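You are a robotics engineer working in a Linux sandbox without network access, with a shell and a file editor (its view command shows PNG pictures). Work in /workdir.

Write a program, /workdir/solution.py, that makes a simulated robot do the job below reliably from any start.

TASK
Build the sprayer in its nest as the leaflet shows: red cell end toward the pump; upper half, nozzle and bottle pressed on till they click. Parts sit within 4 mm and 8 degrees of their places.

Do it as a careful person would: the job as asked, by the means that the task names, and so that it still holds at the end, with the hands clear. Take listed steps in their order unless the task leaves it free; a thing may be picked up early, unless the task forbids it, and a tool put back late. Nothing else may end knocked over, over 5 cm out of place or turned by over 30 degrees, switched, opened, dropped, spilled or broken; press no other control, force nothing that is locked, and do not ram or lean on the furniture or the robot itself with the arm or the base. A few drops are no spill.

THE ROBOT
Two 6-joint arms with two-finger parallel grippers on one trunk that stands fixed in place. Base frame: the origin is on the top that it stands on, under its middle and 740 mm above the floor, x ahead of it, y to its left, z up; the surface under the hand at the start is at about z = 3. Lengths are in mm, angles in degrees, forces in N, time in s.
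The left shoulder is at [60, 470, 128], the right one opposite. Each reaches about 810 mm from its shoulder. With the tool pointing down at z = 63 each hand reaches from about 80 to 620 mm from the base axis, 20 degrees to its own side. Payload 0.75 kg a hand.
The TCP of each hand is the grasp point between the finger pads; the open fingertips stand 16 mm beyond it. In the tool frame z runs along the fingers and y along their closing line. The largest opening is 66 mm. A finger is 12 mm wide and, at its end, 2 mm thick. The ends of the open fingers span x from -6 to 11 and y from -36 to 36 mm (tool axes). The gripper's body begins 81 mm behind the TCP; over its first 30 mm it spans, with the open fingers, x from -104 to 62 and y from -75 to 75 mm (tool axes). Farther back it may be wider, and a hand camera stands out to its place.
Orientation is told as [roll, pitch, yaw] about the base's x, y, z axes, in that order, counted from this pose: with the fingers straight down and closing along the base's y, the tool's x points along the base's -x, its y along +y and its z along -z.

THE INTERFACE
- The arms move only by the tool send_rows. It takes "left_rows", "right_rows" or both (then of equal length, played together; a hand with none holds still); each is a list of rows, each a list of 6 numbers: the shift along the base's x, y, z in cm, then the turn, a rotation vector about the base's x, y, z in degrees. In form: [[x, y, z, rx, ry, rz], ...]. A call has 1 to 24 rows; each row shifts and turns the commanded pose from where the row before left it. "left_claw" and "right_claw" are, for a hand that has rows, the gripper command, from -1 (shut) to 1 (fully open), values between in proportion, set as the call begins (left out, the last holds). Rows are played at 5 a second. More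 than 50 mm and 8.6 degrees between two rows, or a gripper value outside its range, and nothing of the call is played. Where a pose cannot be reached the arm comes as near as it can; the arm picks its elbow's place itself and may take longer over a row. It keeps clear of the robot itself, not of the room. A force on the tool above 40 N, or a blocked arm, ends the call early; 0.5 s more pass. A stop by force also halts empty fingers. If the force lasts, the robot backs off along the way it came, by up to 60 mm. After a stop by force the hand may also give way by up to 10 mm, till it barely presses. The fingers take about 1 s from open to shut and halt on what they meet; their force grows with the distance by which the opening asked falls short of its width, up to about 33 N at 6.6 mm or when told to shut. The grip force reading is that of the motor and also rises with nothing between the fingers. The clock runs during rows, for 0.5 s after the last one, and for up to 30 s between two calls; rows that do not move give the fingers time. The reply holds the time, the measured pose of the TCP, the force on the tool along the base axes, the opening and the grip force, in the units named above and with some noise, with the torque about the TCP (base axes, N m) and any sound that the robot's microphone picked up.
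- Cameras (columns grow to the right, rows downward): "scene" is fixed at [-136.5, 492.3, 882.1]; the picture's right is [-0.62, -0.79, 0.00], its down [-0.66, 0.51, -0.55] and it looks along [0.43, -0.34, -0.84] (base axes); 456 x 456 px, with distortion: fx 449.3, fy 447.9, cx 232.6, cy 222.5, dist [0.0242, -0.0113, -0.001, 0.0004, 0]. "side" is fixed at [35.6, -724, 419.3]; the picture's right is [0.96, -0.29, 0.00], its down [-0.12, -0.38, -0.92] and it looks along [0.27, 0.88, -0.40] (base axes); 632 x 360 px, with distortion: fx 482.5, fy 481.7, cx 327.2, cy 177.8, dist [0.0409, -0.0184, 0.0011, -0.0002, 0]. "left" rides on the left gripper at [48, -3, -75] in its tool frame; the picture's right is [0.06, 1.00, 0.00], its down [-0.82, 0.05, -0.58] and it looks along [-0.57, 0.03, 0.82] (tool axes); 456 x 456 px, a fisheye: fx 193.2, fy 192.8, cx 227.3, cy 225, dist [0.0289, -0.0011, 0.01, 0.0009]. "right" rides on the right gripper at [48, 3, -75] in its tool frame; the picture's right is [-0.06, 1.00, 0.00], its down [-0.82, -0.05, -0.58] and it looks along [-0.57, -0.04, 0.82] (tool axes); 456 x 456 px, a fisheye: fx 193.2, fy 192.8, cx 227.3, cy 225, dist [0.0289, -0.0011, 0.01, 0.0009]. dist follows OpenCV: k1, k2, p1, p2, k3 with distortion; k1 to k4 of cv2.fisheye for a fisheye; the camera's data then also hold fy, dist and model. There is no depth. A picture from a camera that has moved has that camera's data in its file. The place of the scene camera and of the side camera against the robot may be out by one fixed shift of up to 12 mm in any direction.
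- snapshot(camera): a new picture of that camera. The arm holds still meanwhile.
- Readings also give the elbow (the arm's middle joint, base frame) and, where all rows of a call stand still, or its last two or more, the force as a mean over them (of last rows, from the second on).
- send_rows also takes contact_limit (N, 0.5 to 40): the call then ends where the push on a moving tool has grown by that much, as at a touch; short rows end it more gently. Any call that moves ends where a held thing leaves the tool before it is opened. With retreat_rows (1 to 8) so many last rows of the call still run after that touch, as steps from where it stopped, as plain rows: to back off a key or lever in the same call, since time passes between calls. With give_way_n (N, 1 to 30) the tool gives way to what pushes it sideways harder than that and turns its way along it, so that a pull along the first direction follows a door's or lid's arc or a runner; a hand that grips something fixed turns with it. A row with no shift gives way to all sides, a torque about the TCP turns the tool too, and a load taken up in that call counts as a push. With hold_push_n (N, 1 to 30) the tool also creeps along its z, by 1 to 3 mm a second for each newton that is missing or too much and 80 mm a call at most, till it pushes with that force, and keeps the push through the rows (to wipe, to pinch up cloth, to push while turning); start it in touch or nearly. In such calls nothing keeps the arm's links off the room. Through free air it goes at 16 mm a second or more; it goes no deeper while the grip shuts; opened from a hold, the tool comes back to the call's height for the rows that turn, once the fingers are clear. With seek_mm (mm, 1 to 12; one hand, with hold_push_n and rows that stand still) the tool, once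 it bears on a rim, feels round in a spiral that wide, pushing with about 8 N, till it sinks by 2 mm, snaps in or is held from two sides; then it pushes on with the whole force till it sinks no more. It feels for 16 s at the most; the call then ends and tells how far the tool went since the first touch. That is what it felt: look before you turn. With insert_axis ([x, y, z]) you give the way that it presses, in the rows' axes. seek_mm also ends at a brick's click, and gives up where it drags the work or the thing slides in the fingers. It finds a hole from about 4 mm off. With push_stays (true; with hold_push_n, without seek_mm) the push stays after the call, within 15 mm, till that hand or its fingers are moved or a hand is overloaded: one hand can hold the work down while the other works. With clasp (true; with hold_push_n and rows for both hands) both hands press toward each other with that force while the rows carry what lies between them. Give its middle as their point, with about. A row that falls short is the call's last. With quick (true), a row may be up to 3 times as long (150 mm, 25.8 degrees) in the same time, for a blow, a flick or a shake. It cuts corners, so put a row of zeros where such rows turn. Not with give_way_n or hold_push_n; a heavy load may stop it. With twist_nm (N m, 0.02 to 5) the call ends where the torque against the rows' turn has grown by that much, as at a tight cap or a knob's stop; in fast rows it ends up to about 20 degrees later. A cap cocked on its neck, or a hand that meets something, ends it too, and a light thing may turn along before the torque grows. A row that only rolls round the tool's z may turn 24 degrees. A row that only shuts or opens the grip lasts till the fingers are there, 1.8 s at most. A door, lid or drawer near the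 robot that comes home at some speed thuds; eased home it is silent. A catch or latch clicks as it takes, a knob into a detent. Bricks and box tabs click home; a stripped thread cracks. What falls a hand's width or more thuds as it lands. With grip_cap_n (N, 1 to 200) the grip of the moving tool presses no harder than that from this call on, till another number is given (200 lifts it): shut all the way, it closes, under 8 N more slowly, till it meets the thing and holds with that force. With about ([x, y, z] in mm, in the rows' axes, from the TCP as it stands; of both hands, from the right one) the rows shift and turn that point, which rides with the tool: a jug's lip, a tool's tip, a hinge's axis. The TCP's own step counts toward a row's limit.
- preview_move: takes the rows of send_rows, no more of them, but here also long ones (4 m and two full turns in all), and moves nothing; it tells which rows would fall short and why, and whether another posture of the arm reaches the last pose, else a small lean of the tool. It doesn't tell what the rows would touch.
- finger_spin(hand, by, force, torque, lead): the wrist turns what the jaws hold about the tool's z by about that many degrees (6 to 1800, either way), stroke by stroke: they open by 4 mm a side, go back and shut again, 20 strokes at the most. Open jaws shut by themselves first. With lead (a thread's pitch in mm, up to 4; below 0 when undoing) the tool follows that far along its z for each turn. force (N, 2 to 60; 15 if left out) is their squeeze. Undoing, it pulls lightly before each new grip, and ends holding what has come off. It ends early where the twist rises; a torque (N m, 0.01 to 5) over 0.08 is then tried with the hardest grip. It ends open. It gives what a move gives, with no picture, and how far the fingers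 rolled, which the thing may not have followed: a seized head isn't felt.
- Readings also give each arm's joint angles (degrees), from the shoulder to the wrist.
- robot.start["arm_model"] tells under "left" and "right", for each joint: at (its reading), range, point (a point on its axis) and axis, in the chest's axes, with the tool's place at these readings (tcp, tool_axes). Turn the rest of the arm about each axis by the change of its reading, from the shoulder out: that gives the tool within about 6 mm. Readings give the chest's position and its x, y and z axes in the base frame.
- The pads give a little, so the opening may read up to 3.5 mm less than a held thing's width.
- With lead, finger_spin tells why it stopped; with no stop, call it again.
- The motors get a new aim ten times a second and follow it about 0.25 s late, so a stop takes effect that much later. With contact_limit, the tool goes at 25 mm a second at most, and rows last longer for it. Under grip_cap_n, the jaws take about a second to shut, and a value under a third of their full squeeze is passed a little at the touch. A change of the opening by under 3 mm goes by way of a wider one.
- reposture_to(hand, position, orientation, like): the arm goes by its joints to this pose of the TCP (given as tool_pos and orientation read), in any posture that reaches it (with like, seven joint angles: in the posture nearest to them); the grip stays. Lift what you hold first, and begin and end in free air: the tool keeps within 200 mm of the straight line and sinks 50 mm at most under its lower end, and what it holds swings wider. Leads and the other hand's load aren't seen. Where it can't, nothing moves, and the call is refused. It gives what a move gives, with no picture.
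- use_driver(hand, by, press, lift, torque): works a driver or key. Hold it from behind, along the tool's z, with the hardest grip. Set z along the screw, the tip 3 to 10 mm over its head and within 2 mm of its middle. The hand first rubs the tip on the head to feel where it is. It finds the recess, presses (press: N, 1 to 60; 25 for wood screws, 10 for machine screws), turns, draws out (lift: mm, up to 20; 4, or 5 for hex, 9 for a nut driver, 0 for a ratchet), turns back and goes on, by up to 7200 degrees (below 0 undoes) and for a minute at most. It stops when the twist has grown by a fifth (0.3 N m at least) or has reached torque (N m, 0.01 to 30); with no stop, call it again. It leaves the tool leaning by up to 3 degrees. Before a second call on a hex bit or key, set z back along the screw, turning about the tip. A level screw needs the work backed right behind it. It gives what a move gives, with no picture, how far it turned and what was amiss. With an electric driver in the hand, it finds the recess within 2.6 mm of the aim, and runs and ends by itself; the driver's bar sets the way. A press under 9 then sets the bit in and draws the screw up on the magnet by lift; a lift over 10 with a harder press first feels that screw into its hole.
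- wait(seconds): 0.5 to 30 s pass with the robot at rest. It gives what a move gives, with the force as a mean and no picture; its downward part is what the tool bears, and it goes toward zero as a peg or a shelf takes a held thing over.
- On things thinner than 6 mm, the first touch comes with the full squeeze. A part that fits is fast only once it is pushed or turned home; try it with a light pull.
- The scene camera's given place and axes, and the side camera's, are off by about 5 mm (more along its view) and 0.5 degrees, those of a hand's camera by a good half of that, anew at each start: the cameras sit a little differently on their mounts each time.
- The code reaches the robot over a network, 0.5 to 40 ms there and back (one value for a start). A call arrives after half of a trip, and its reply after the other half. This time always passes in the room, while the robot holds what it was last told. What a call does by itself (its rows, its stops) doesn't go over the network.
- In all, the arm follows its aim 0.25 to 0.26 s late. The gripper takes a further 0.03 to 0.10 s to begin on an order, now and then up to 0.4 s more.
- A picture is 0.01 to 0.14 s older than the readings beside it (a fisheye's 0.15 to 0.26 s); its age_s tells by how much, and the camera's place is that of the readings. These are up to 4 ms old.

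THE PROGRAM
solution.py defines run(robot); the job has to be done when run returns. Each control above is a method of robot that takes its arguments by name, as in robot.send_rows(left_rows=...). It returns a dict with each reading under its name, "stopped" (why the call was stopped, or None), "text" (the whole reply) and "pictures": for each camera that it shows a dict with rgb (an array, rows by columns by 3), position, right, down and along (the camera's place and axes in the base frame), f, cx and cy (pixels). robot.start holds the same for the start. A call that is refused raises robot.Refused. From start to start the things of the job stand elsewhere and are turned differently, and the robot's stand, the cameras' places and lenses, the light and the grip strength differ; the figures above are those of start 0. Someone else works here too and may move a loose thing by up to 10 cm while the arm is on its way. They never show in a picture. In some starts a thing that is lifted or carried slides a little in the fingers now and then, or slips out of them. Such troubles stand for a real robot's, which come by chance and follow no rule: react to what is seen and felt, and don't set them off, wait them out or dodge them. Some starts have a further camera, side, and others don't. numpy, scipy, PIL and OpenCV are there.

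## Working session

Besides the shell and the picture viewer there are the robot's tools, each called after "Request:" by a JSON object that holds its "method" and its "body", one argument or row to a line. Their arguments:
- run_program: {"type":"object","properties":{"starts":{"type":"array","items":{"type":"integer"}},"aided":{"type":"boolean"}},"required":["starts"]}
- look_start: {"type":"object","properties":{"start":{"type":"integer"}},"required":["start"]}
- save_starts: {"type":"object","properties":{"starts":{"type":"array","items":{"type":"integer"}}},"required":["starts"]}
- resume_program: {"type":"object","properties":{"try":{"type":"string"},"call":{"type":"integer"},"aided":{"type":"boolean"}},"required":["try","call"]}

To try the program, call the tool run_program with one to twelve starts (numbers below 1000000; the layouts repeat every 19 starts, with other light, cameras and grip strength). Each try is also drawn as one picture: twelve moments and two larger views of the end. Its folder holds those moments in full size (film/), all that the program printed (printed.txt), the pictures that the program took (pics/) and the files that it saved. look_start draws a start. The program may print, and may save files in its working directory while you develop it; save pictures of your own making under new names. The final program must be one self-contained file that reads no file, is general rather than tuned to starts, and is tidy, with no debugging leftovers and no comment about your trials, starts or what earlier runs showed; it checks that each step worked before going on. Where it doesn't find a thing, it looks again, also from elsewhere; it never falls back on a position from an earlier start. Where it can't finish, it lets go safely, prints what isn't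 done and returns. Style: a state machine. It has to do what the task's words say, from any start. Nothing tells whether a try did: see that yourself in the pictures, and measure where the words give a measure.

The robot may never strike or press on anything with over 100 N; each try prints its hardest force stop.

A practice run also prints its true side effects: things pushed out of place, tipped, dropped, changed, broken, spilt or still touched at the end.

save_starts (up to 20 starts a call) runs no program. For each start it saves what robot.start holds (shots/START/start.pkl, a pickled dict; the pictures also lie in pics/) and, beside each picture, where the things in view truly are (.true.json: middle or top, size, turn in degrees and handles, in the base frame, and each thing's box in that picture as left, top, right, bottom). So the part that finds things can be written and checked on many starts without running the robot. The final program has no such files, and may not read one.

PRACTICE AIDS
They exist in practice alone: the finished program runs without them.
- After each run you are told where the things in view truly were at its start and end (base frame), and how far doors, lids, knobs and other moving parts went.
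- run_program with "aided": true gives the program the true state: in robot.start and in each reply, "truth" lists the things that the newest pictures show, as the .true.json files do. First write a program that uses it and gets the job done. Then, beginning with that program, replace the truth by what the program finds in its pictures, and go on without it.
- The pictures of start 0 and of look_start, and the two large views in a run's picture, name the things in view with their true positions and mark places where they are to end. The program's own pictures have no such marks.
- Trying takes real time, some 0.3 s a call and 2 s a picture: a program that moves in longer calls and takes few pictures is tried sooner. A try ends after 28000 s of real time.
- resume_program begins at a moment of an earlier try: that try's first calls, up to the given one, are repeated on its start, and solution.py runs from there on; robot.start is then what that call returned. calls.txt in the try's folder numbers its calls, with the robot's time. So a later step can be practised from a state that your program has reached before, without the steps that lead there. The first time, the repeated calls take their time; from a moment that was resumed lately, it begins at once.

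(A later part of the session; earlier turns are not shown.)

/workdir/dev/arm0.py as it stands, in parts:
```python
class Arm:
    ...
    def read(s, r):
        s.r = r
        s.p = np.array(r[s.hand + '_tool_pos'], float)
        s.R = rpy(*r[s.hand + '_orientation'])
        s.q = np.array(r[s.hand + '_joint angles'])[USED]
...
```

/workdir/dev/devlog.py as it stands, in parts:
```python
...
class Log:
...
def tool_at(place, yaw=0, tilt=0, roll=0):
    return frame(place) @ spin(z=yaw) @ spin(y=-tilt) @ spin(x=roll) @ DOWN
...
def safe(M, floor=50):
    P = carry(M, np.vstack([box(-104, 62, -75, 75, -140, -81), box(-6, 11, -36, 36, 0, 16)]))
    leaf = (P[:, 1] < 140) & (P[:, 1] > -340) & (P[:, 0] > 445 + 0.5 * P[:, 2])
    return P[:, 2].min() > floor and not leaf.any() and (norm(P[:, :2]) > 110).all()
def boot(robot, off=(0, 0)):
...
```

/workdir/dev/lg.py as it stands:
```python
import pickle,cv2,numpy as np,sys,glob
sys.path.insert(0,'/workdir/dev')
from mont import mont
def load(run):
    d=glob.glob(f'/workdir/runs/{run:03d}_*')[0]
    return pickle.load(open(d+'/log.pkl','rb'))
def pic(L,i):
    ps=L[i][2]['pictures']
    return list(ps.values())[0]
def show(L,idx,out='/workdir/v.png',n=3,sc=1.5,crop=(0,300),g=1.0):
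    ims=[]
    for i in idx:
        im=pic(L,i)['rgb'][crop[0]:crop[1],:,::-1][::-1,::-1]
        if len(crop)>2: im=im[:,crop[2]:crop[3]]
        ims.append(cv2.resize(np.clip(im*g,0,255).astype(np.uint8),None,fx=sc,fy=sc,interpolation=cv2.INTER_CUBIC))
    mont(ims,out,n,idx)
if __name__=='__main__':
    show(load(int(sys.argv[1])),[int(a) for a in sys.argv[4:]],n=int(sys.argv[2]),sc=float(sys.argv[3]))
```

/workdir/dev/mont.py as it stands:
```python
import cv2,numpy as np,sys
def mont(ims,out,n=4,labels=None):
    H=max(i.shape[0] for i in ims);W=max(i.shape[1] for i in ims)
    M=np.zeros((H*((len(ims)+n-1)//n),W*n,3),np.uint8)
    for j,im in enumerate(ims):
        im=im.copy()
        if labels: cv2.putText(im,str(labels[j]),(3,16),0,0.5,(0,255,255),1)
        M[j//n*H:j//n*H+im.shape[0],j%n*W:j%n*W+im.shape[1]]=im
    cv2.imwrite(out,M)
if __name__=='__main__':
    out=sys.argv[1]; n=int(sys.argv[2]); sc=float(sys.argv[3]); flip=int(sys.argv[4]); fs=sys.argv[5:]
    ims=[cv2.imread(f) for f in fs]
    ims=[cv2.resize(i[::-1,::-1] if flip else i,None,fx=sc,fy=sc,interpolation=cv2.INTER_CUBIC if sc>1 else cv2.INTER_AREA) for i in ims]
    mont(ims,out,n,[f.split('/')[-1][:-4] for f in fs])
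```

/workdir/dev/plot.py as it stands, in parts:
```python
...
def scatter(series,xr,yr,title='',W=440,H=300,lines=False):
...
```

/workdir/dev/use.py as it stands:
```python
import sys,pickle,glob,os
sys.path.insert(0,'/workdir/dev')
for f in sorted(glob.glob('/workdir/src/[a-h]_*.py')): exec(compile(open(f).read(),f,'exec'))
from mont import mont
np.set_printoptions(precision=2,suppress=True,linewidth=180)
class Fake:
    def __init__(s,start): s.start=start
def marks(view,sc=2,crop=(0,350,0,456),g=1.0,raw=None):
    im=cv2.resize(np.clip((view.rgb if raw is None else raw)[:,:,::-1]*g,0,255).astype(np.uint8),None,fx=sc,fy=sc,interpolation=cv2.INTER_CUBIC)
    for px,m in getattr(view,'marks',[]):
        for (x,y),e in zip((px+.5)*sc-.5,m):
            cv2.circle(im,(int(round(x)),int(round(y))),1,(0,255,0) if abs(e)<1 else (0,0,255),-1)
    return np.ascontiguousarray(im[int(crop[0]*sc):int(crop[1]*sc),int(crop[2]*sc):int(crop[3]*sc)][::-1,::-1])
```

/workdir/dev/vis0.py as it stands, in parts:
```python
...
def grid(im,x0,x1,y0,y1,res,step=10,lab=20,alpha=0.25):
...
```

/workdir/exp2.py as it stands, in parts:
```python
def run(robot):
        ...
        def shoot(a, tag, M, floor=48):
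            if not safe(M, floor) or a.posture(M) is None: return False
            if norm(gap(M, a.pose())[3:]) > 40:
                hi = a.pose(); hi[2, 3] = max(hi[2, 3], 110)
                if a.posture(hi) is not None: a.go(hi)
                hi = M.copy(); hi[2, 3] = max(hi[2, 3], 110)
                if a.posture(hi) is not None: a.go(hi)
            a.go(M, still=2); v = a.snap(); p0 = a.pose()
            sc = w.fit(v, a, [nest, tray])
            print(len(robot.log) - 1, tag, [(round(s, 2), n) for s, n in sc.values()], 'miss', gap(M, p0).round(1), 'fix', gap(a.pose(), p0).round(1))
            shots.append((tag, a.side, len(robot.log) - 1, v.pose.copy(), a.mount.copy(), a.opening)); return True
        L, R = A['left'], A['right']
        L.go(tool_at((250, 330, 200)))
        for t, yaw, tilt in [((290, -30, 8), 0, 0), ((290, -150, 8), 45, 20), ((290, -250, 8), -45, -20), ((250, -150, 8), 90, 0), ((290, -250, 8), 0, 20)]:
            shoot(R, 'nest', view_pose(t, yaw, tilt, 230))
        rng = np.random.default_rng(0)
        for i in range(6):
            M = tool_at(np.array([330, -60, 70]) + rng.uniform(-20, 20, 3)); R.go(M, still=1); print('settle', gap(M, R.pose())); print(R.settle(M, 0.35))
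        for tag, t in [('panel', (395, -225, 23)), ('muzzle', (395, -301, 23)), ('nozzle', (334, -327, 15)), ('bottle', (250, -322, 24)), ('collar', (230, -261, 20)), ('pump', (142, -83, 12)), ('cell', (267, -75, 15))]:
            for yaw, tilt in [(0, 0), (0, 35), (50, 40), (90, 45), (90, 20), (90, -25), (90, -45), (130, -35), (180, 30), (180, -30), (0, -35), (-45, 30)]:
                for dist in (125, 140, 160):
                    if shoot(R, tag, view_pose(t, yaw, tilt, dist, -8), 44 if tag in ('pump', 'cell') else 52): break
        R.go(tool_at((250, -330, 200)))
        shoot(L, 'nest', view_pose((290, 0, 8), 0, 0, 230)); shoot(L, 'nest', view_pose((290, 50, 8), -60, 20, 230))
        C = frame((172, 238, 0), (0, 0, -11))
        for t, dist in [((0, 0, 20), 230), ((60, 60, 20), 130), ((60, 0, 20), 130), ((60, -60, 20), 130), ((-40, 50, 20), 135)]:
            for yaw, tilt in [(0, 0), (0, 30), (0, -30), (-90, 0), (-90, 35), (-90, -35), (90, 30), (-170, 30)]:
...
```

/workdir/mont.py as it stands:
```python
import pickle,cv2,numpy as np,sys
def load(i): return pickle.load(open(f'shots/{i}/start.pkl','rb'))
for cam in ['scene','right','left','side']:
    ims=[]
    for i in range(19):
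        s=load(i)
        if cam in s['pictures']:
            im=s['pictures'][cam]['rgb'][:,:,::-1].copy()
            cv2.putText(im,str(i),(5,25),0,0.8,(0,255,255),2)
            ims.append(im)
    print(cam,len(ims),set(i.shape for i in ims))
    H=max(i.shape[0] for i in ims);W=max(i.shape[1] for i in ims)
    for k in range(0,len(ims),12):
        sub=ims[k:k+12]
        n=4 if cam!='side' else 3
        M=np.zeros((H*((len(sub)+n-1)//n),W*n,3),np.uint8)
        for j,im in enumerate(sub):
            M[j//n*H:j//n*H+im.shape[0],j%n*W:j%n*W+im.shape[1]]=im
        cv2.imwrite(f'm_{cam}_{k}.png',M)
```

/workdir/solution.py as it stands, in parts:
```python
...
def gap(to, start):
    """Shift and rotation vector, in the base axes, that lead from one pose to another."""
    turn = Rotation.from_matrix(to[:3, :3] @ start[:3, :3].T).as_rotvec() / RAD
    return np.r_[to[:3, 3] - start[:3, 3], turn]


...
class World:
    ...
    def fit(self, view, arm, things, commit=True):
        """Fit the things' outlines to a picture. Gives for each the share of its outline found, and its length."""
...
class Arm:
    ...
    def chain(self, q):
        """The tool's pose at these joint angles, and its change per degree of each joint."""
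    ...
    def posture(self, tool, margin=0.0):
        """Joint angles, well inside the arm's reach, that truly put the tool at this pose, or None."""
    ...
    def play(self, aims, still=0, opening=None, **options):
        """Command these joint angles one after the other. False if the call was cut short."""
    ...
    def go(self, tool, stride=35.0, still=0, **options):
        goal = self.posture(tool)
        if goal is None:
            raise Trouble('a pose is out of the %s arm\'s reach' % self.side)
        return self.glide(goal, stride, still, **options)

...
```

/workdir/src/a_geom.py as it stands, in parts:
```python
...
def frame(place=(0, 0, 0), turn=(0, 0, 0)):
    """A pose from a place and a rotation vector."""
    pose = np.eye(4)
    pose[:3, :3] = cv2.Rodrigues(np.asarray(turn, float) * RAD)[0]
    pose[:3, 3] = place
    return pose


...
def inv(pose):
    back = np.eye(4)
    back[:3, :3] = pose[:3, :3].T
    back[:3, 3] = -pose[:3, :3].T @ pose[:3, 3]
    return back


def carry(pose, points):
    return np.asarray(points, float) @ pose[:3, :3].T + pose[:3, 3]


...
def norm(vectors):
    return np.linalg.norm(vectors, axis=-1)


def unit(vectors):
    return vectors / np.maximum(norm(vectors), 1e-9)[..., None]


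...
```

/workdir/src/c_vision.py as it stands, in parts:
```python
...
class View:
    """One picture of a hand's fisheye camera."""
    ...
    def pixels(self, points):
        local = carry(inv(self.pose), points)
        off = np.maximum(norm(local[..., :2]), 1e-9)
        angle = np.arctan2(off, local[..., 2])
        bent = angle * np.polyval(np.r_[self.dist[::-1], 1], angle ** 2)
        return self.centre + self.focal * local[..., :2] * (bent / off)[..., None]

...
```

```bash
cd /workdir; head -95 runs/010_start6/printed.txt | cut -c1-150
```

```text
left dict_values([(0.990909090909091, 110), (1.0, 18)]) [ 0.71  0.5  -0.13 -2.37 -0.05 -0.99  0.07 -0.05  0.02  0.11 -0.09 -0.06]
right dict_values([(0.9911504424778761, 113), (0.9333333333333333, 75)]) [-0.25  0.3  -0.27 -0.18  0.88 -0.8   0.13  0.03  0.12 -0.06  0.08  0.05]
3 nest [(0.99, 134), (0.97, 40)] miss [ 1.1  0.1  6.4  0.5 -0.4 -0.1] fix [ 0.7 -0.4  1.1 -0.2  0.2  0.1]
7 nest [(0.98, 120), (0.96, 53)] miss [-0.1  0.5 -0.6  0.  -0.   0.1] fix [-0.1 -1.9 -1.8  0.3  0.1  0. ]
11 nest [(0.41, 46), (0.96, 98)] miss [-0.3  0.2  0.1  0.2  0.   0.3] fix [0.5 1.9 0.2 0.2 0.4 0.3]
16 nest [(1.0, 123), (0.98, 47)] miss [ 1.6  0.4 -0.9  0.2 -0.7 -0.2] fix [ 0.6 -1.5  0.6  0.   0.1 -0. ]
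20 nest [(0.62, 63), (0.97, 70)] miss [ 0.5  0.3  0.   0.1  0.3 -0.2] fix [ 1.2  0.3 -0.6  0.  -0.2  0. ]
settle [ 0.35  4.86  5.35  0.14 -0.04  0.82]
   trim [ 0.74  0.64  3.35 -0.48 -0.54  0.12] [ 0.15  0.54 -1.39 -0.07  0.61 -0.  ]
   trim [ 0.54 -0.26  1.96 -0.58 -0.55 -0.18] [ 0.15  0.29 -1.39 -0.07  0.61  0.12]
   trim [-0.46 -0.25  0.87 -0.47 -0.24 -0.08] [ 0.15  0.18 -1.39  0.01  0.61  0.12]
   trim [-0.66 -0.25 -0.03 -0.57 -0.14 -0.09] [ 0.15  0.18 -1.39  0.01  0.73  0.12]
   trim [-0.56 -0.26 -0.23 -0.57 -0.24  0.21] [ 0.15  0.18 -1.39  0.02  0.77  0.12]
   trim [ 0.96  0.73 -0.56 -0.28 -0.65  0.02] [ 0.15  0.18 -1.39  0.02  0.55  0.14]
   trim [ 0.16  1.24 -0.76 -0.17 -0.35  0.02] [ 0.15  0.18 -1.39  0.14  0.41  0.14]
   trim [-0.75 -2.36 -1.   -1.17 -0.13  0.11] [ 0.15  0.18 -1.39 -0.02  0.71  0.14]
   trim [-0.94 -0.25 -0.93 -0.57 -0.05 -0.09] [ 0.15  0.26 -1.39  0.1   0.84  0.14]
   trim [ 1.08  0.43 -0.07 -0.38 -0.65  0.12] [ 0.15  0.28 -1.39 -0.04  0.72  0.14]
False
settle [ 1.95  0.43  0.47  0.38 -0.21 -0.19]
   trim [-1.46 -0.14 -1.07  0.11  0.9   0.31] [ 0.05  0.25 -1.39  0.23  0.64 -0.12]
   trim [ 0.64 -0.25 -1.    0.3   0.5   0.21] [ 0.05  0.28 -1.39  0.3   0.53 -0.33]
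   trim [ 0.34 -0.05 -1.    0.3   0.6  -0.09] [ 0.05  0.37 -1.39  0.24  0.53 -0.25]
   trim [ 0.24 -0.04 -0.3   0.4   0.59 -0.09] [ 0.05  0.37 -1.39  0.24  0.53 -0.25]
   trim [-0.15  0.06  0.19  0.5   0.59 -0.18] [ 0.05  0.37 -1.39  0.24  0.53 -0.13]
   trim [ 0.05  0.06  0.39  0.5   0.59 -0.18] [ 0.05  0.37 -1.39  0.24  0.53 -0.04]
   trim [ 0.04 -0.04  0.29  0.5   0.69 -0.18] [ 0.05  0.37 -1.39  0.24  0.53  0.03]
   trim [-0.45 -0.03  0.89  0.61  0.7   0.32] [ 0.05  0.37 -1.39  0.24  0.53 -0.15]
   trim [-0.35 -0.74  0.59  0.4   0.59  0.01] [ 0.05  0.37 -1.39  0.2   0.53 -0.13]
   trim [-0.35 -0.84  0.6   0.4   0.59  0.01] [ 0.05  0.37 -1.39  0.2   0.66 -0.13]
False
settle [-1.5   1.86  0.61  0.25 -0.15  0.31]
   trim [-0.01 -0.36  1.22 -0.26 -0.55  0.01] [ 0.2   0.31 -1.36  0.23  0.54 -0.2 ]
   trim [-0.11 -0.86 -2.09 -0.26 -0.65 -0.09] [ 0.2   0.25 -1.36  0.23  0.24 -0.2 ]
   trim [-0.01 -0.76 -1.19 -0.16 -0.66 -0.09] [ 0.2   0.34 -1.36  0.18  0.35 -0.15]
   trim [ 0.4  -0.56  0.1  -0.16 -0.66 -0.09] [ 0.2   0.42 -1.36  0.1   0.59 -0.09]
   trim [-0.11 -0.25  0.8   0.15 -0.36 -0.09] [ 0.2   0.42 -1.36  0.23  0.59 -0.13]
   trim [ 0.09 -0.14  2.09  0.35 -0.46 -0.09] [ 0.2   0.42 -1.36  0.23  0.59 -0.1 ]
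   trim [ 0.29 -0.15  2.09  0.35 -0.46 -0.09] [ 0.2   0.3  -1.36  0.23  0.59 -0.1 ]
   trim [ 0.6   0.35  1.78  0.45 -0.56 -0.09] [ 0.2   0.18 -1.36  0.23  0.59 -0.1 ]
   trim [ 0.6   0.25  1.38  0.45 -0.56 -0.09] [ 0.2   0.06 -1.36  0.23  0.47 -0.1 ]
   trim [-0.31 -1.04  0.91  0.05 -0.26 -0.09] [ 0.2  -0.01 -1.36  0.19  0.67 -0.04]
False
settle [-0.12 -1.22 -2.49 -0.25  0.23 -0.09]
   trim [ 0.29  0.08 -1.03  0.24 -0.07 -0.08] [ 0.15  0.12 -1.25  0.14  0.49  0.05]
   trim [ 0.19 -0.02 -1.03  0.24 -0.07 -0.08] [ 0.15  0.12 -1.25  0.14  0.49  0.1 ]
   trim [ 0.09 -0.02 -0.93  0.24 -0.07 -0.08] [ 0.15  0.12 -1.25  0.14  0.49  0.15]
   trim [-0.21  0.18 -0.73  0.35  0.03  0.32] [ 0.15  0.12 -1.25  0.14  0.49 -0.08]
   trim [-0.51  0.39 -0.62  0.35  0.13  0.02] [ 0.15  0.12 -1.25  0.14  0.49 -0.1 ]
   trim [-0.11 -0.12 -0.42  0.25  0.03  0.02] [ 0.15  0.12 -1.25  0.17  0.49 -0.1 ]
True
settle [-0.23 -1.53  1.43 -0.07  0.   -0.08]
   trim [ 0.59  1.17  0.99  0.53 -0.11  0.12] [ 0.11 -0.07 -1.11  0.19  0.52 -0.16]
   trim [ 0.38  0.77  0.1   0.42 -0.01 -0.38] [ 0.11 -0.11 -1.11  0.19  0.32  0.05]
   trim [ 0.08  0.47 -0.09  0.22  0.09 -0.28] [ 0.11 -0.11 -1.11  0.19  0.31  0.24]
   trim [-0.72 -0.32 -0.17  0.03  0.3   0.02] [ 0.11 -0.11 -1.11  0.19  0.38  0.22]
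   trim [-0.52 -0.23  0.03 -0.07  0.21  0.32] [ 0.11 -0.11 -1.11  0.18  0.56  0.22]
   trim [0.89 0.87 0.42 0.03 0.1  0.32] [ 0.11 -0.11 -1.11  0.18  0.69  0.01]
   trim [ 0.89  0.76  0.12  0.03  0.1  -0.08] [ 0.11 -0.11 -1.11  0.18  0.45  0.06]
   trim [-0.51 -0.43 -0.04 -0.47  0.4  -0.09] [ 0.11 -0.11 -1.11  0.18  0.62  0.06]
   trim [-0.32 -0.63 -0.24 -0.47  0.41 -0.09] [ 0.11 -0.11 -1.11  0.18  0.71  0.06]
   trim [-0.32 -0.83 -0.74 -0.47  0.41  0.01] [ 0.11 -0.11 -1.11  0.18  0.78  0.06]
False
settle [ 4.3   0.26 -0.9  -0.22 -0.23 -0.09]
   trim [-0.53 -1.3  -1.53 -0.49  1.19  0.21] [-0.06  0.28 -1.61  0.04  1.02 -0.18]
   trim [-0.52 -0.19 -0.36 -0.1   1.07 -0.19] [-0.06  0.3  -1.61  0.04  1.07 -0.07]
   trim [-0.12 -0.5  -0.26 -0.09  0.98  0.01] [-0.06  0.3  -1.61  0.06  1.11 -0.1 ]
   trim [ 0.29  0.4  -0.2   0.31  0.67  0.32] [-0.06  0.3  -1.61  0.06  0.84 -0.1 ]
   trim [-0.42 -1.   -0.27 -0.1   0.87 -0.29] [-0.06  0.3  -1.61  0.06  1.03  0.08]
   trim [ 0.39  0.5  -0.1   0.3   0.67  0.12] [-0.06  0.3  -1.61  0.06  0.98  0.  ]
   trim [-0.32 -0.8  -0.08  0.    0.77  0.12] [-0.06  0.3  -1.61  0.06  1.03 -0.05]
   trim [ 0.7   0.8  -0.01  0.4   0.57  0.12] [-0.06  0.3  -1.61  0.06  0.94 -0.13]
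   trim [-0.11 -0.3  -0.79  0.19  0.66 -0.38] [-0.06  0.3  -1.61  0.06  0.78  0.12]
   trim [-0.51 -0.39  0.41  0.3   0.77 -0.08] [-0.06  0.27 -1.61  0.06  0.78  0.13]
False
84 panel [(0.0, 0), (0.94, 50)] miss [-3.9  0.9 -5.3 -0.2  0.4  0.3] fix [ 1.1  0.8 -0.3  0.3 -0.3  0. ]
88 panel [(0.76, 79), (0.95, 44)] miss [ 1.  -0.7  1.2 -0.3 -0.6 -0.3] fix [-1.3  2.2  0.1  0.3  0.4  0.3]
90 panel [(0.66, 87), (1.0, 56)] miss [ 1.5  2.1  3.2  1.7 -1.7  0. ] fix [-0.5  0.3  0.3  0.1  0.2  0.1]
92 panel [(0.62, 76), (1.0, 57)] miss [ 0.7 -0.2 -0.1  0.2 -0.3  0.3] fix [-0.2 -0.2 -0.2  0.1  0.1  0. ]
96 panel [(0.55, 74), (0.93, 76)] miss [ 1.1 -0.6 -0.5  0.7  0.5 -0.2] fix [ 0.6  0.   0.4 -0.1  0.4  0.1]
102 panel [(0.0, 0), (0.98, 59)] miss [ 3.3 -0.1 -1.  -0.7  0.1 -0.7] fix [ 0.9  0.3 -0.5  0.1 -0.2  0.2]
106 muzzle [(0.0, 0), (0.92, 51)] miss [-0.2 -0.5  0.1 -0.4 -0.2  0.3] fix [ 0.4  1.2 -1.   0.1 -0.1 -0. ]
111 muzzle [(0.71, 77), (0.74, 58)] miss [ 1.7  1.3  0.7 -0.3 -1.2 -0.4] fix [-0.6  0.8 -0.   0.3  0.1  0.2]
113 muzzle [(0.6, 78), (0.85, 62)] miss [ 1.2 -0.8  3.6  1.3 -1.2  0.1] fix [-0.7  0.3  0.1  0.1  0.1  0.1]
115 muzzle [(0.78, 64), (1.0, 65)] miss [ 0.2 -2.2 -0.9 -0.5 -0.3 -0.2] fix [ 0.   0.1 -0.3  0.   0.1  0. ]
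119 muzzle [(0.61, 61), (0.92, 78)] miss [ 1.  -1.   0.2  0.7  0.1 -0.1] fix [ 0.6  0.3 -0.2 -0.1  0.4  0.2]
125 muzzle [(0.0, 0), (1.0, 45)] miss [ 1.4 -0.8 -0.5 -0.6  0.3 -0.7] fix [ 0.4  0.9 -0.2  0.1 -0.2  0.1]
129 nozzle [(0.42, 12), (1.0, 57)] miss [ 1.   0.1 -0.7 -0.5 -0.3 -0.1] fix [ 0.   0.9 -0.7  0.  -0.1  0.1]
131 nozzle [(0.45, 11), (0.91, 64)] miss [ 0.5 -2.2 -5.4 -0.6  0.3 -0.7] fix [ 0.9  0.5 -0.6  0.  -0.2  0. ]
136 nozzle [(0.53, 76), (0.85, 79)] miss [ 2.3  1.5  3.8  0.2 -1.7 -0.1] fix [-0.2  0.5 -0.2  0.3 -0.   0.2]
140 nozzle [(0.58, 96), (0.81, 98)] miss [ 1.7  0.6  0.9  0.7 -1.  -0.2] fix [-0.3 -0.1  0.   0.2  0.1  0.1]
142 nozzle [(0.74, 90), (0.96, 83)] miss [ 1.7 -5.2 -2.5 -1.2  0.3 -0.8] fix [ 0.3  0.2 -0.4  0.1  0.2 -0. ]
146 nozzle [(0.48, 48), (0.92, 66)] miss [ 1.8 -1.9  0.   0.5  0.  -0.3] fix [ 0.2  0.6 -0.1 -0.1  0.2  0.2]
152 nozzle [(0.0, 0), (0.98, 52)] miss [ 3.2 -0.   1.4 -0.7  0.1 -0.9] fix [ 0.4  1.  -0.1  0.1 -0.1  0.1]
156 bottle [(0.12, 17), (0.99, 70)] miss [ 2.2  1.6  0.5  0.1 -0.5  0. ] fix [ 0.7  0.9 -0.4  0.1 -0.1  0.1]
```

```bash
cd /workdir; cat > exp3.py <<'E'
def run(robot):
    robot = Log(robot); out = []
    w, A, nest, tray = boot(robot)
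    a = A['right']; A['left'].go(tool_at((250, 330, 200))); a.go(tool_at((330, -60, 70)), still=3)
    for j, st in ((4, 0.05), (3, 0.05), (0, 0.04), (2, 0.08), (1, 0.12)):
        q0 = a.q.copy(); aim0 = a.aim.copy(); p0 = a.chain(a.q)[0]; J = a.chain(a.q)[1]
        seq = [1] * 14 + [0] * 2 + [-1] * 20 + [0] * 2 + [4] * 5 + [-4] * 5 + [8] * 3 + [-8] * 3 + [0] * 2
        for s in seq:
            a.play([a.aim + np.eye(6)[j] * s * st], 1)
            d = gap(a.chain(a.q)[0], p0)
            out.append((j, a.aim[j] - aim0[j], d[:3] @ J[:3, j] / (J[:3, j] @ J[:3, j]), a.q - q0, a.reply['right_joint angles'], a.reply['clock'], a.reply['right_wrist_force'], a.reply['right_wrist_torque']))
    pickle.dump(out, open('arm.pkl', 'wb'))
E
cat src/[a-d]_*.py dev/devlog.py exp3.py > solution.py; cat dev/plot.py
```

```text
import numpy as np, cv2
from mont import mont
def scatter(series,xr,yr,title='',W=440,H=300,lines=False):
    im=np.full((H,W,3),255,np.uint8)
    f=lambda x,y:(int((x-xr[0])/(xr[1]-xr[0])*W),int(H-(y-yr[0])/(yr[1]-yr[0])*H))
    for r,ax in ((xr,0),(yr,1)):
        st=10**np.floor(np.log10((r[1]-r[0])/2)); st=st/2 if (r[1]-r[0])/st<5 else st
        for v in np.arange(np.ceil(r[0]/st)*st,r[1],st):
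            a,b=(f(v,yr[0]),f(v,yr[1])) if ax==0 else (f(xr[0],v),f(xr[1],v))
            cv2.line(im,a,b,(225,225,225),1); cv2.putText(im,'%g'%round(v,4),(a[0]+1,min(a[1],H-2)),0,0.35,(0,0,0),1)
    for k,(x,y) in enumerate(series):
        col=[(200,0,0),(0,0,220),(0,150,0),(0,150,200),(150,0,150),(0,0,0)][k%6]; P=[f(a,b) for a,b in zip(x,y)]
        for p in P: cv2.circle(im,p,1,col,-1)
        if lines: cv2.polylines(im,[np.array(P)],False,col,1)
    cv2.putText(im,title,(40,14),0,0.45,(0,0,0),1); cv2.rectangle(im,(0,0),(W-1,H-1),(0,0,0),1)
    return im
```

Request:
{"method": "run_program", "body": {
  "starts": [6]
}}

```text
start 6: the program ran to its end; ended at 262 s after 282 calls; force stops 0; side effects: none; picture: runs/011_start6/film.png
truly, at the start (base frame, mm): lower housing half middle [172.0, 238.0, 8.0], turned -101.0 degrees; sprayer pump middle [142.0, -83.0, 12.0], turned -90.0 degrees; purple battery cell middle [267.0, -75.0, 15.0], turned -67.0 degrees; flanged bottle collar middle [230.0, -261.0, 20.0], turned -90.0 degrees; black-keyed switch panel middle [395.0, -225.0, 23.0], turned 0.0 degrees; muzzle plate middle [395.0, -301.0, 23.0], turned 0.0 degrees; upper housing half middle [493.0, 312.0, 10.0], turned -157.0 degrees; spray nozzle middle [334.0, -327.0, 15.0], turned 0.0 degrees; sprayer bottle middle [239.0, -322.0, 24.0], turned -90.0 degrees; sprayer leaflet middle [577.0, -99.0, 133.0], turned -91.0 degrees
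truly, at the end (base frame, mm): lower housing half middle [172.0, 238.0, 8.0], turned -101.0 degrees; sprayer pump middle [142.0, -83.0, 12.0], turned -90.0 degrees; purple battery cell middle [267.0, -75.0, 15.0], turned -67.0 degrees; flanged bottle collar middle [230.0, -261.0, 20.0], turned -90.0 degrees; black-keyed switch panel middle [395.0, -225.0, 23.0], turned 0.0 degrees; muzzle plate middle [395.0, -301.0, 23.0], turned 0.0 degrees; upper housing half middle [493.0, 312.0, 10.0], turned -157.0 degrees; spray nozzle middle [334.0, -327.0, 15.0], turned 0.0 degrees; sprayer bottle middle [239.0, -322.0, 24.0], turned -90.0 degrees; sprayer leaflet middle [577.0, -99.0, 133.0], turned -91.0 degrees
left dict_values([(0.990909090909091, 110), (1.0, 18)]) [ 0.71  0.5  -0.13 -2.37 -0.05 -0.99  0.07 -0.05  0.02  0.11 -0.09 -0.06]
right dict_values([(0.9911504424778761, 113), (0.9333333333333333, 75)]) [-0.25  0.3  -0.27 -0.18  0.88 -0.8   0.13  0.03  0.12 -0.06  0.08  0.05]
```

```bash
cd /workdir/dev; cat > t.py <<'E'
from use import *
from plot import scatter
o=pickle.load(open('../runs/011_start6/arm.pkl','rb')); ims=[]
for j in (4,3,0,2,1):
    r=[x for x in o if x[0]==j]; t=np.arange(len(r)); c=np.array([x[1] for x in r]); q=np.array([x[2] for x in r]); oth=np.array([x[3] for x in r]); m=np.abs(c).max()*1.1
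    ims.append(scatter([(t,c),(t,q),(t,c-q)],(0,len(r)),(-m*.7,m),f'joint {j}',500,300,True))
r=o; ims.append(scatter([(np.arange(len(o)),np.array([x[3][k] if x[0]!=k else 0 for x in o])) for k in (0,1,2)],(0,len(o)),(-.3,.3),'others',500,300,True))
mont(ims,'../v.png',3)
E
python3 t.py
```

```text
(no output)
```

View /workdir/v.png

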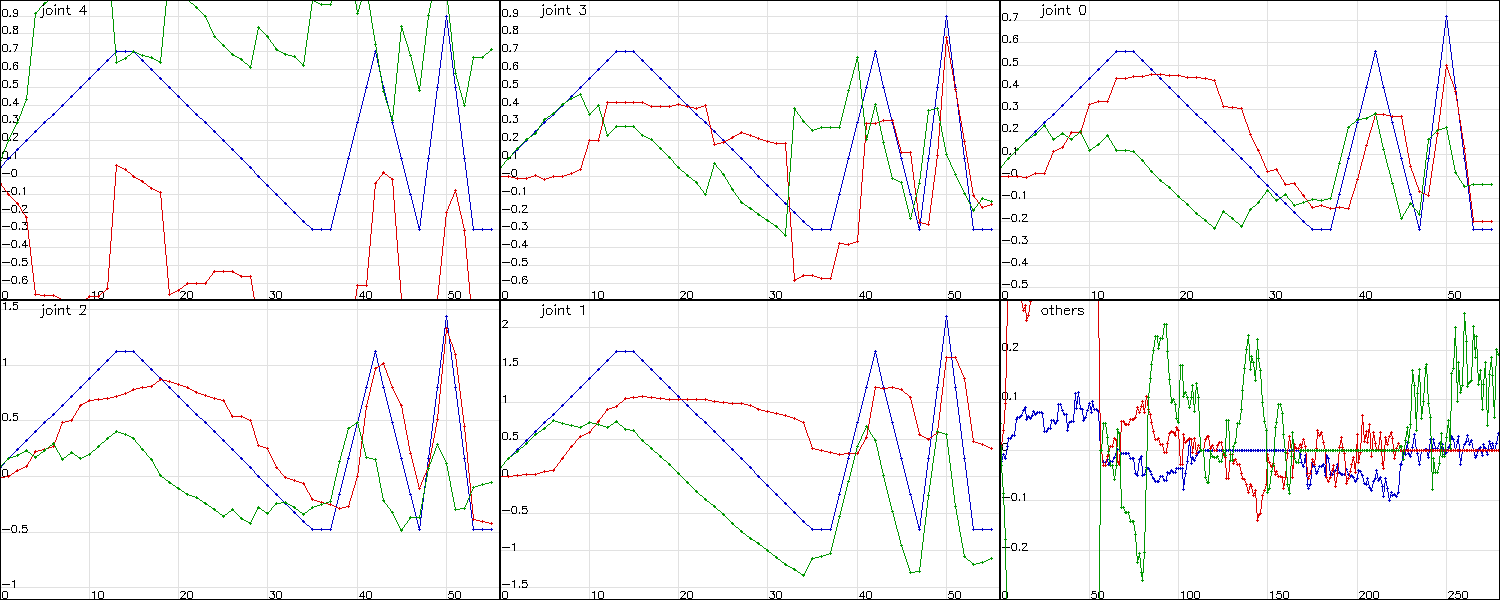

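```bash
cd /workdir; python3 - <<'E'
s=open('exp2.py').read()
s=s.replace("if not safe(M, floor) or a.posture(M) is None: return False","if not safe(M, floor) or a.posture(M, 1) is None: return False")
a=s.index("        rng = np"); b=s.index("        for tag, t in")
s=s[:a]+s[b:]
s=s.replace("('panel', (395, -225, 23)), ('muzzle', (395, -301, 23)), ('nozzle', (334, -327, 15)), ('bottle', (250, -322, 24)), ","")
s=s.replace("[((290, -30, 8), 0, 0), ((290, -150, 8), 45, 20), ((290, -250, 8), -45, -20), ((250, -150, 8), 90, 0), ((290, -250, 8), 0, 20)]","[((290, -30, 8), 0, 0), ((250, -150, 8), 90, 0)]")
s=s.replace("sc = w.fit(v, a, [nest, tray])","sc = w.fit(v, a, [nest, tray] if tag in ('collar', 'nest') else [nest])")
open('exp2.py','w').write(s)
E
cat src/[a-d]_*.py dev/devlog.py exp2.py > solution.py
```

```text
(no output)
```

Request:
{"method": "run_program", "body": {
  "starts": [6]
}}

```text
start 6: the program ran to its end; ended at 449 s after 238 calls; force stops 0; side effects: none; picture: runs/012_start6/film.png
truly, at the start (base frame, mm): lower housing half middle [172.0, 238.0, 8.0], turned -101.0 degrees; sprayer pump middle [142.0, -83.0, 12.0], turned -90.0 degrees; purple battery cell middle [267.0, -75.0, 15.0], turned -67.0 degrees; flanged bottle collar middle [230.0, -261.0, 20.0], turned -90.0 degrees; black-keyed switch panel middle [395.0, -225.0, 23.0], turned 0.0 degrees; muzzle plate middle [395.0, -301.0, 23.0], turned 0.0 degrees; upper housing half middle [493.0, 312.0, 10.0], turned -157.0 degrees; spray nozzle middle [334.0, -327.0, 15.0], turned 0.0 degrees; sprayer bottle middle [239.0, -322.0, 24.0], turned -90.0 degrees; sprayer leaflet middle [577.0, -99.0, 133.0], turned -91.0 degrees
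truly, at the end (base frame, mm): lower housing half middle [172.0, 238.0, 8.0], turned -101.0 degrees; sprayer pump middle [142.0, -83.0, 12.0], turned -90.0 degrees; purple battery cell middle [267.0, -75.0, 15.0], turned -67.0 degrees; flanged bottle collar middle [230.0, -261.0, 20.0], turned -90.0 degrees; black-keyed switch panel middle [395.0, -225.0, 23.0], turned 0.0 degrees; muzzle plate middle [395.0, -301.0, 23.0], turned 0.0 degrees; upper housing half middle [493.0, 312.0, 10.0], turned -157.0 degrees; spray nozzle middle [334.0, -327.0, 15.0], turned 0.0 degrees; sprayer bottle middle [239.0, -322.0, 24.0], turned -90.0 degrees; sprayer leaflet middle [577.0, -99.0, 133.0], turned -91.0 degrees
truly, parts that move: door lever turns from 0 (shut) to 40 (open) degrees: -0 at the start, -0 to -0 on the way, -0 at the end
4)] miss [-1.3 -1.5  0.1 -0.2 -0.4 -0.2] fix [ 0.7 -0.4  0.2 -0.3 -0.4  0.2]
130 lower [(0.52, 83)] miss [-0.6 -2.  -1.7 -0.9  0.1 -0.7] fix [-0.1  0.2 -0.3  0.  -0.   0. ]
135 lower [(0.0, 0)] miss [ 2.1  1.4  1.1 -0.5 -0.   0.2] fix [0. 0. 0. 0. 0. 0.]
141 lower [(0.5, 34)] miss [ 2.   0.3  1.   0.  -0.3 -0.3] fix [ 0.3 -0.1  0.  -0.  -0.1  0.1]
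146 lower [(0.85, 88)] miss [ 0.4 -0.5  0.1  0.3  0.6  0.1] fix [ 0.3  1.6  1.  -0.2 -0.  -0.1]
148 lower [(0.78, 95)] miss [ 0.8  2.6 -2.9 -0.3  0.1  0.6] fix [-0.5  0.3  0.2  0.3  0.1  0.1]
152 lower [(0.82, 132)] miss [-1.2  0.6  0.1 -0.  -0.8 -0.2] fix [ 0.5  0.5  0.4 -0.  -0.2  0.3]
154 lower [(0.58, 117)] miss [ 0.5 -1.6 -1.2 -0.5  0.4 -0.2] fix [ 0.2 -0.2 -0.1 -0.2 -0.2  0. ]
159 lower [(0.0, 0)] miss [ 1.9  1.5 -0.9 -0.5 -0.3  0.4] fix [0. 0. 0. 0. 0. 0.]
165 lower [(0.7, 57)] miss [ 0.6  0.3 -0.8 -0.4 -0.2 -0.4] fix [ 0.6 -0.3  0.3 -0.1 -0.2  0.2]
170 lower [(0.69, 13)] miss [ 2.9 -0.8  0.7  0.4  0.3  0.1] fix [-0.4  0.3 -0.4  0.2  0.  -0.2]
172 lower [(0.54, 39)] miss [ 1.9  2.7 -4.2 -0.5  0.1  1. ] fix [-0.1  0.4 -0.2 -0.   0.  -0.1]
177 lower [(0.83, 35)] miss [-1.1  0.4  0.3  0.  -0.6 -0.3] fix [-0.   0.1  0.2 -0.2 -0.1 -0. ]
179 lower [(0.73, 45)] miss [-0.4 -0.8 -1.4 -0.7  0.9 -0.9] fix [-0.2  0.4 -0.4  0.1  0.3  0.1]
184 lower [(0.0, 0)] miss [ 2.3  0.7 -2.3 -0.6 -0.6  0.5] fix [0. 0. 0. 0. 0. 0.]
190 lower [(0.0, 0)] miss [ 0.6 -1.3  2.4 -0.5 -0.4 -0.3] fix [0. 0. 0. 0. 0. 0.]
195 upper [(0.0, 0)] miss [-1.6 -2.   8.8  0.   0.   0.2] fix [0. 0. 0. 0. 0. 0.]
197 upper [(0.0, 0)] miss [-2.2  0.2 -2.6 -0.4  0.   0.4] fix [0. 0. 0. 0. 0. 0.]
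199 upper [(0.0, 0)] miss [ 0.3  1.  -4.4 -0.   0.4  0.3] fix [0. 0. 0. 0. 0. 0.]
204 upper [(0.71, 42)] miss [-0.6  0.2 -1.   0.1 -0.   0.1] fix [-0.2  0.1  0.   0.   0.  -0.1]
208 upper [(0.9, 30)] miss [-2.   1.6  3.6 -0.2 -0.7 -0.3] fix [ 0.5  0.1 -0.2 -0.  -0.2  0.1]
210 upper [(0.84, 37)] miss [ 2.1 -2.3 -0.3 -0.7 -0.4 -0.4] fix [ 0.1  0.6 -0.5  0.3 -0.4 -0.2]
215 upper [(0.0, 0)] miss [-0.1  0.5 -0.7 -0.2  0.2  0.6] fix [0. 0. 0. 0. 0. 0.]
219 upper [(0.0, 0)] miss [ 1.  -0.3  0.7 -0.3 -0.1 -0.1] fix [0. 0. 0. 0. 0. 0.]
223 upper [(0.0, 0)] miss [ 2.3  0.5 -2.3  0.   0.5 -1.2] fix [0. 0. 0. 0. 0. 0.]
229 upper [(0.0, 0)] miss [ 1.7  3.   1.6 -0.8 -1.8 -0.3] fix [0. 0. 0. 0. 0. 0.]
231 upper [(0.0, 0)] miss [ 3.3  1.7 -4.3 -0.5 -0.5 -0.1] fix [0. 0. 0. 0. 0. 0.]
235 upper [(0.78, 23)] miss [-1.6 -1.2  4.1 -1.5  0.  -1.2] fix [ 0.2  0.3 -0.2  0.2 -0.1 -0.1]
```

```bash
cd /workdir/dev; cat >> use.py <<'E'
def session(*runs):
    out=[]
    for run in runs:
        d=glob.glob(f'/workdir/runs/{run:03d}_*')[0]; L=pickle.load(open(d+'/log.pkl','rb'))
        for tag,side,i,pose,mount,op in pickle.load(open(d+'/shots.pkl','rb')):
            p=L[i][2]['pictures'][side]; v=View(p); v.raw=p['rgb']; v.pose=pose; v.prior=pose.copy(); v.tag=tag; v.id=f'{run}.{i}'; v.mount=mount; v.opening=op; out.append(v)
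    return out
def crop(v,centre,half,size=300,g=1.0,up=(0,0,1),fn=None):
    """perspective crop looking at centre, half = mm"""
    eye=v.pose[:3,3]; d=unit(np.asarray(centre,float)-eye); up=np.array(up,float)
    if abs(d@up)>0.9: up=np.array([1.,0,0])
    r=unit(np.cross(d,up)); u=np.cross(r,d); s=(np.arange(size)+.5)/size*2*half-half
    P=np.asarray(centre,float)+s[None,:,None]*r-s[:,None,None]*u
    im=cv2.remap(v.raw,v.pixels(P).astype(np.float32),None,cv2.INTER_CUBIC); im=np.ascontiguousarray(np.clip(im[:,:,::-1]*g,0,255).astype(np.uint8))
    if fn is not None:
        Q=fn(v)-eye; Q=Q/(Q@d)[:,None]*norm(centre-eye)
        for x,y in np.c_[Q@r+half,half-Q@u]*size/2/half-.5:
            if 0<=x<size-1 and 0<=y<size-1: im[int(round(y)),int(round(x))]=(0,0,255)
    return im
def ortho(v,F,x0,x1,y0,y1,res,g=1.0):
    xs=x1-(np.arange(int((x1-x0)*res))+.5)/res; ys=y1-(np.arange(int((y1-y0)*res))+.5)/res
    X,Y=np.meshgrid(xs,ys,indexing='ij'); P=carry(F,np.stack([X,Y,0*X],-1))
    return np.clip(cv2.remap(v.raw,v.pixels(P).astype(np.float32),None,cv2.INTER_CUBIC)*g,0,255).astype(np.uint8)
from vis0 import grid
E
cat > t.py <<'E'
from use import *
V=session(10,12)
ims=[];lab=[]
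for tag,c,h in (('panel',(395,-225,21),34),('muzzle',(395,-301,21),34)):
    for v in V:
        if v.tag==tag: ims.append(crop(v,c,h,260,1.3)); lab.append(v.id)
mont(ims,'../v.png',6,lab)
import collections; print(collections.Counter(v.tag for v in V))
E
python3 t.py
```

```text
Counter({'lower': 30, 'upper': 12, 'nest': 9, 'collar': 9, 'bottle': 8, 'nozzle': 7, 'cell': 7, 'panel': 6, 'muzzle': 6, 'pump': 1})
```

View /workdir/v.png

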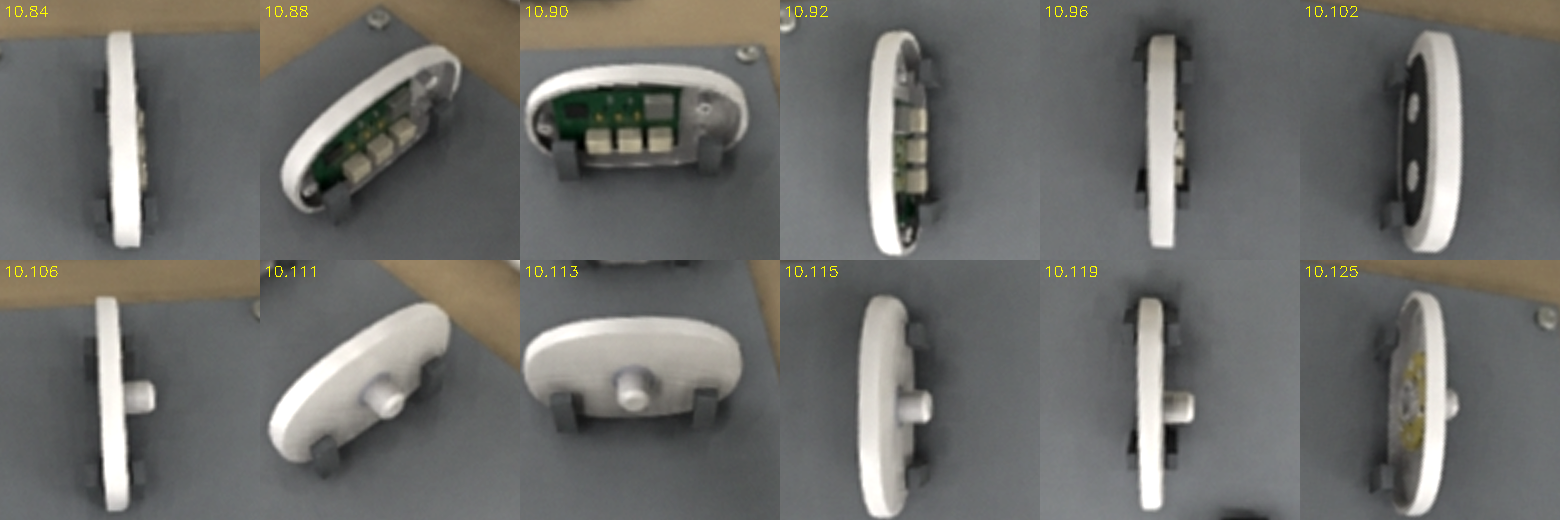

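```bash
cd /workdir/dev; cat > t.py <<'E'
from use import *
V=[v for v in session(12) if v.tag=='lower']
C=frame((172,238,0),(0,0,-11))
for v in V: print(v.id, carry(inv(C),v.pose[:3,3]).round(0),end='; ')
v=V[0]
im=grid(ortho(v,C@frame((0,0,20)),-105,105,-110,110,5,1.4),-105,105,-110,110,5,10,20,0.12)
cv2.imwrite('../v.png',im)
E
python3 t.py
```

```text
12.71 [ 24.  -4. 248.]; 12.73 [-95.  -3. 234.]; 12.77 [133.  -4. 204.]; 12.81 [ -5. 113. 222.]; 12.86 [  2. -97. 229.]; 12.92 [ 92.  21. 230.]; 12.97 [ 73.  57. 147.]; 12.99 [  6.  54. 144.]; 12.103 [ 56.  46. 148.]; 12.105 [ 54. 124. 136.]; 12.111 [ 62.   6. 137.]; 12.117 [110.  71. 139.]; 12.122 [ 73.  -5. 149.]; 12.124 [  6.  -6. 141.]; 12.128 [ 57. -12. 149.]; 12.130 [ 54.  64. 136.]; 12.135 [ 63. -54. 137.]; 12.141 [109.  14. 137.]; 12.146 [ 73. -62. 149.]; 12.148 [  7. -67. 142.]; 12.152 [ 57. -74. 149.]; 12.154 [ 54.   3. 135.]; 12.159 [  63. -114.  139.]; 12.165 [111. -46. 139.]; 12.170 [-29.  46. 152.]; 12.172 [-96.  44. 147.]; 12.177 [-43.  36. 153.]; 12.179 [-46. 115. 140.]; 12.184 [-38.  -6. 145.]; 12.190 [ 12.  65. 140.]; 
```

View /workdir/v.png

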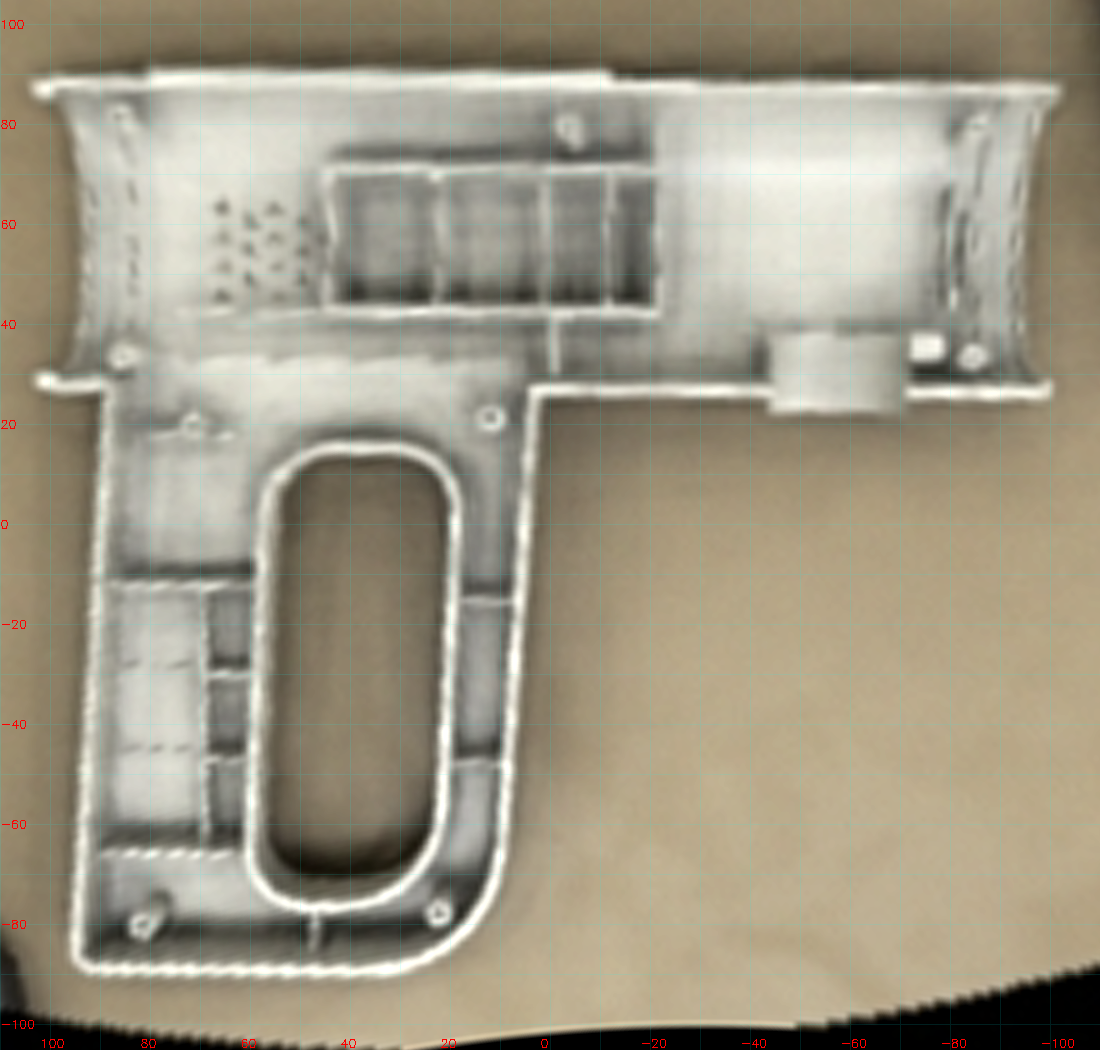

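```bash
cd /workdir/dev; cat > t.py <<'E'
from use import *
V={v.id:v for v in session(12) if v.tag=='lower'}
C=frame((172,238,0),(0,0,-11)); ims=[];lab=[]
for c,h,ids in (((55,-70,12),42,(146,148,154,159,165)),((58,75,12),42,(97,99,105,111,117)),((58,10,12),45,(122,124,130,135,141))):
    for i in ids: ims.append(crop(V[f'12.{i}'],carry(C,c),h,330,1.4,C[:3,0])); lab.append(i)
mont(ims,'../v.png',5,lab)
E
sed -i 's/if abs(d@up)>0.9/if abs(d@up)>0.95/' use.py; python3 t.py
```

```text
(no output)
```

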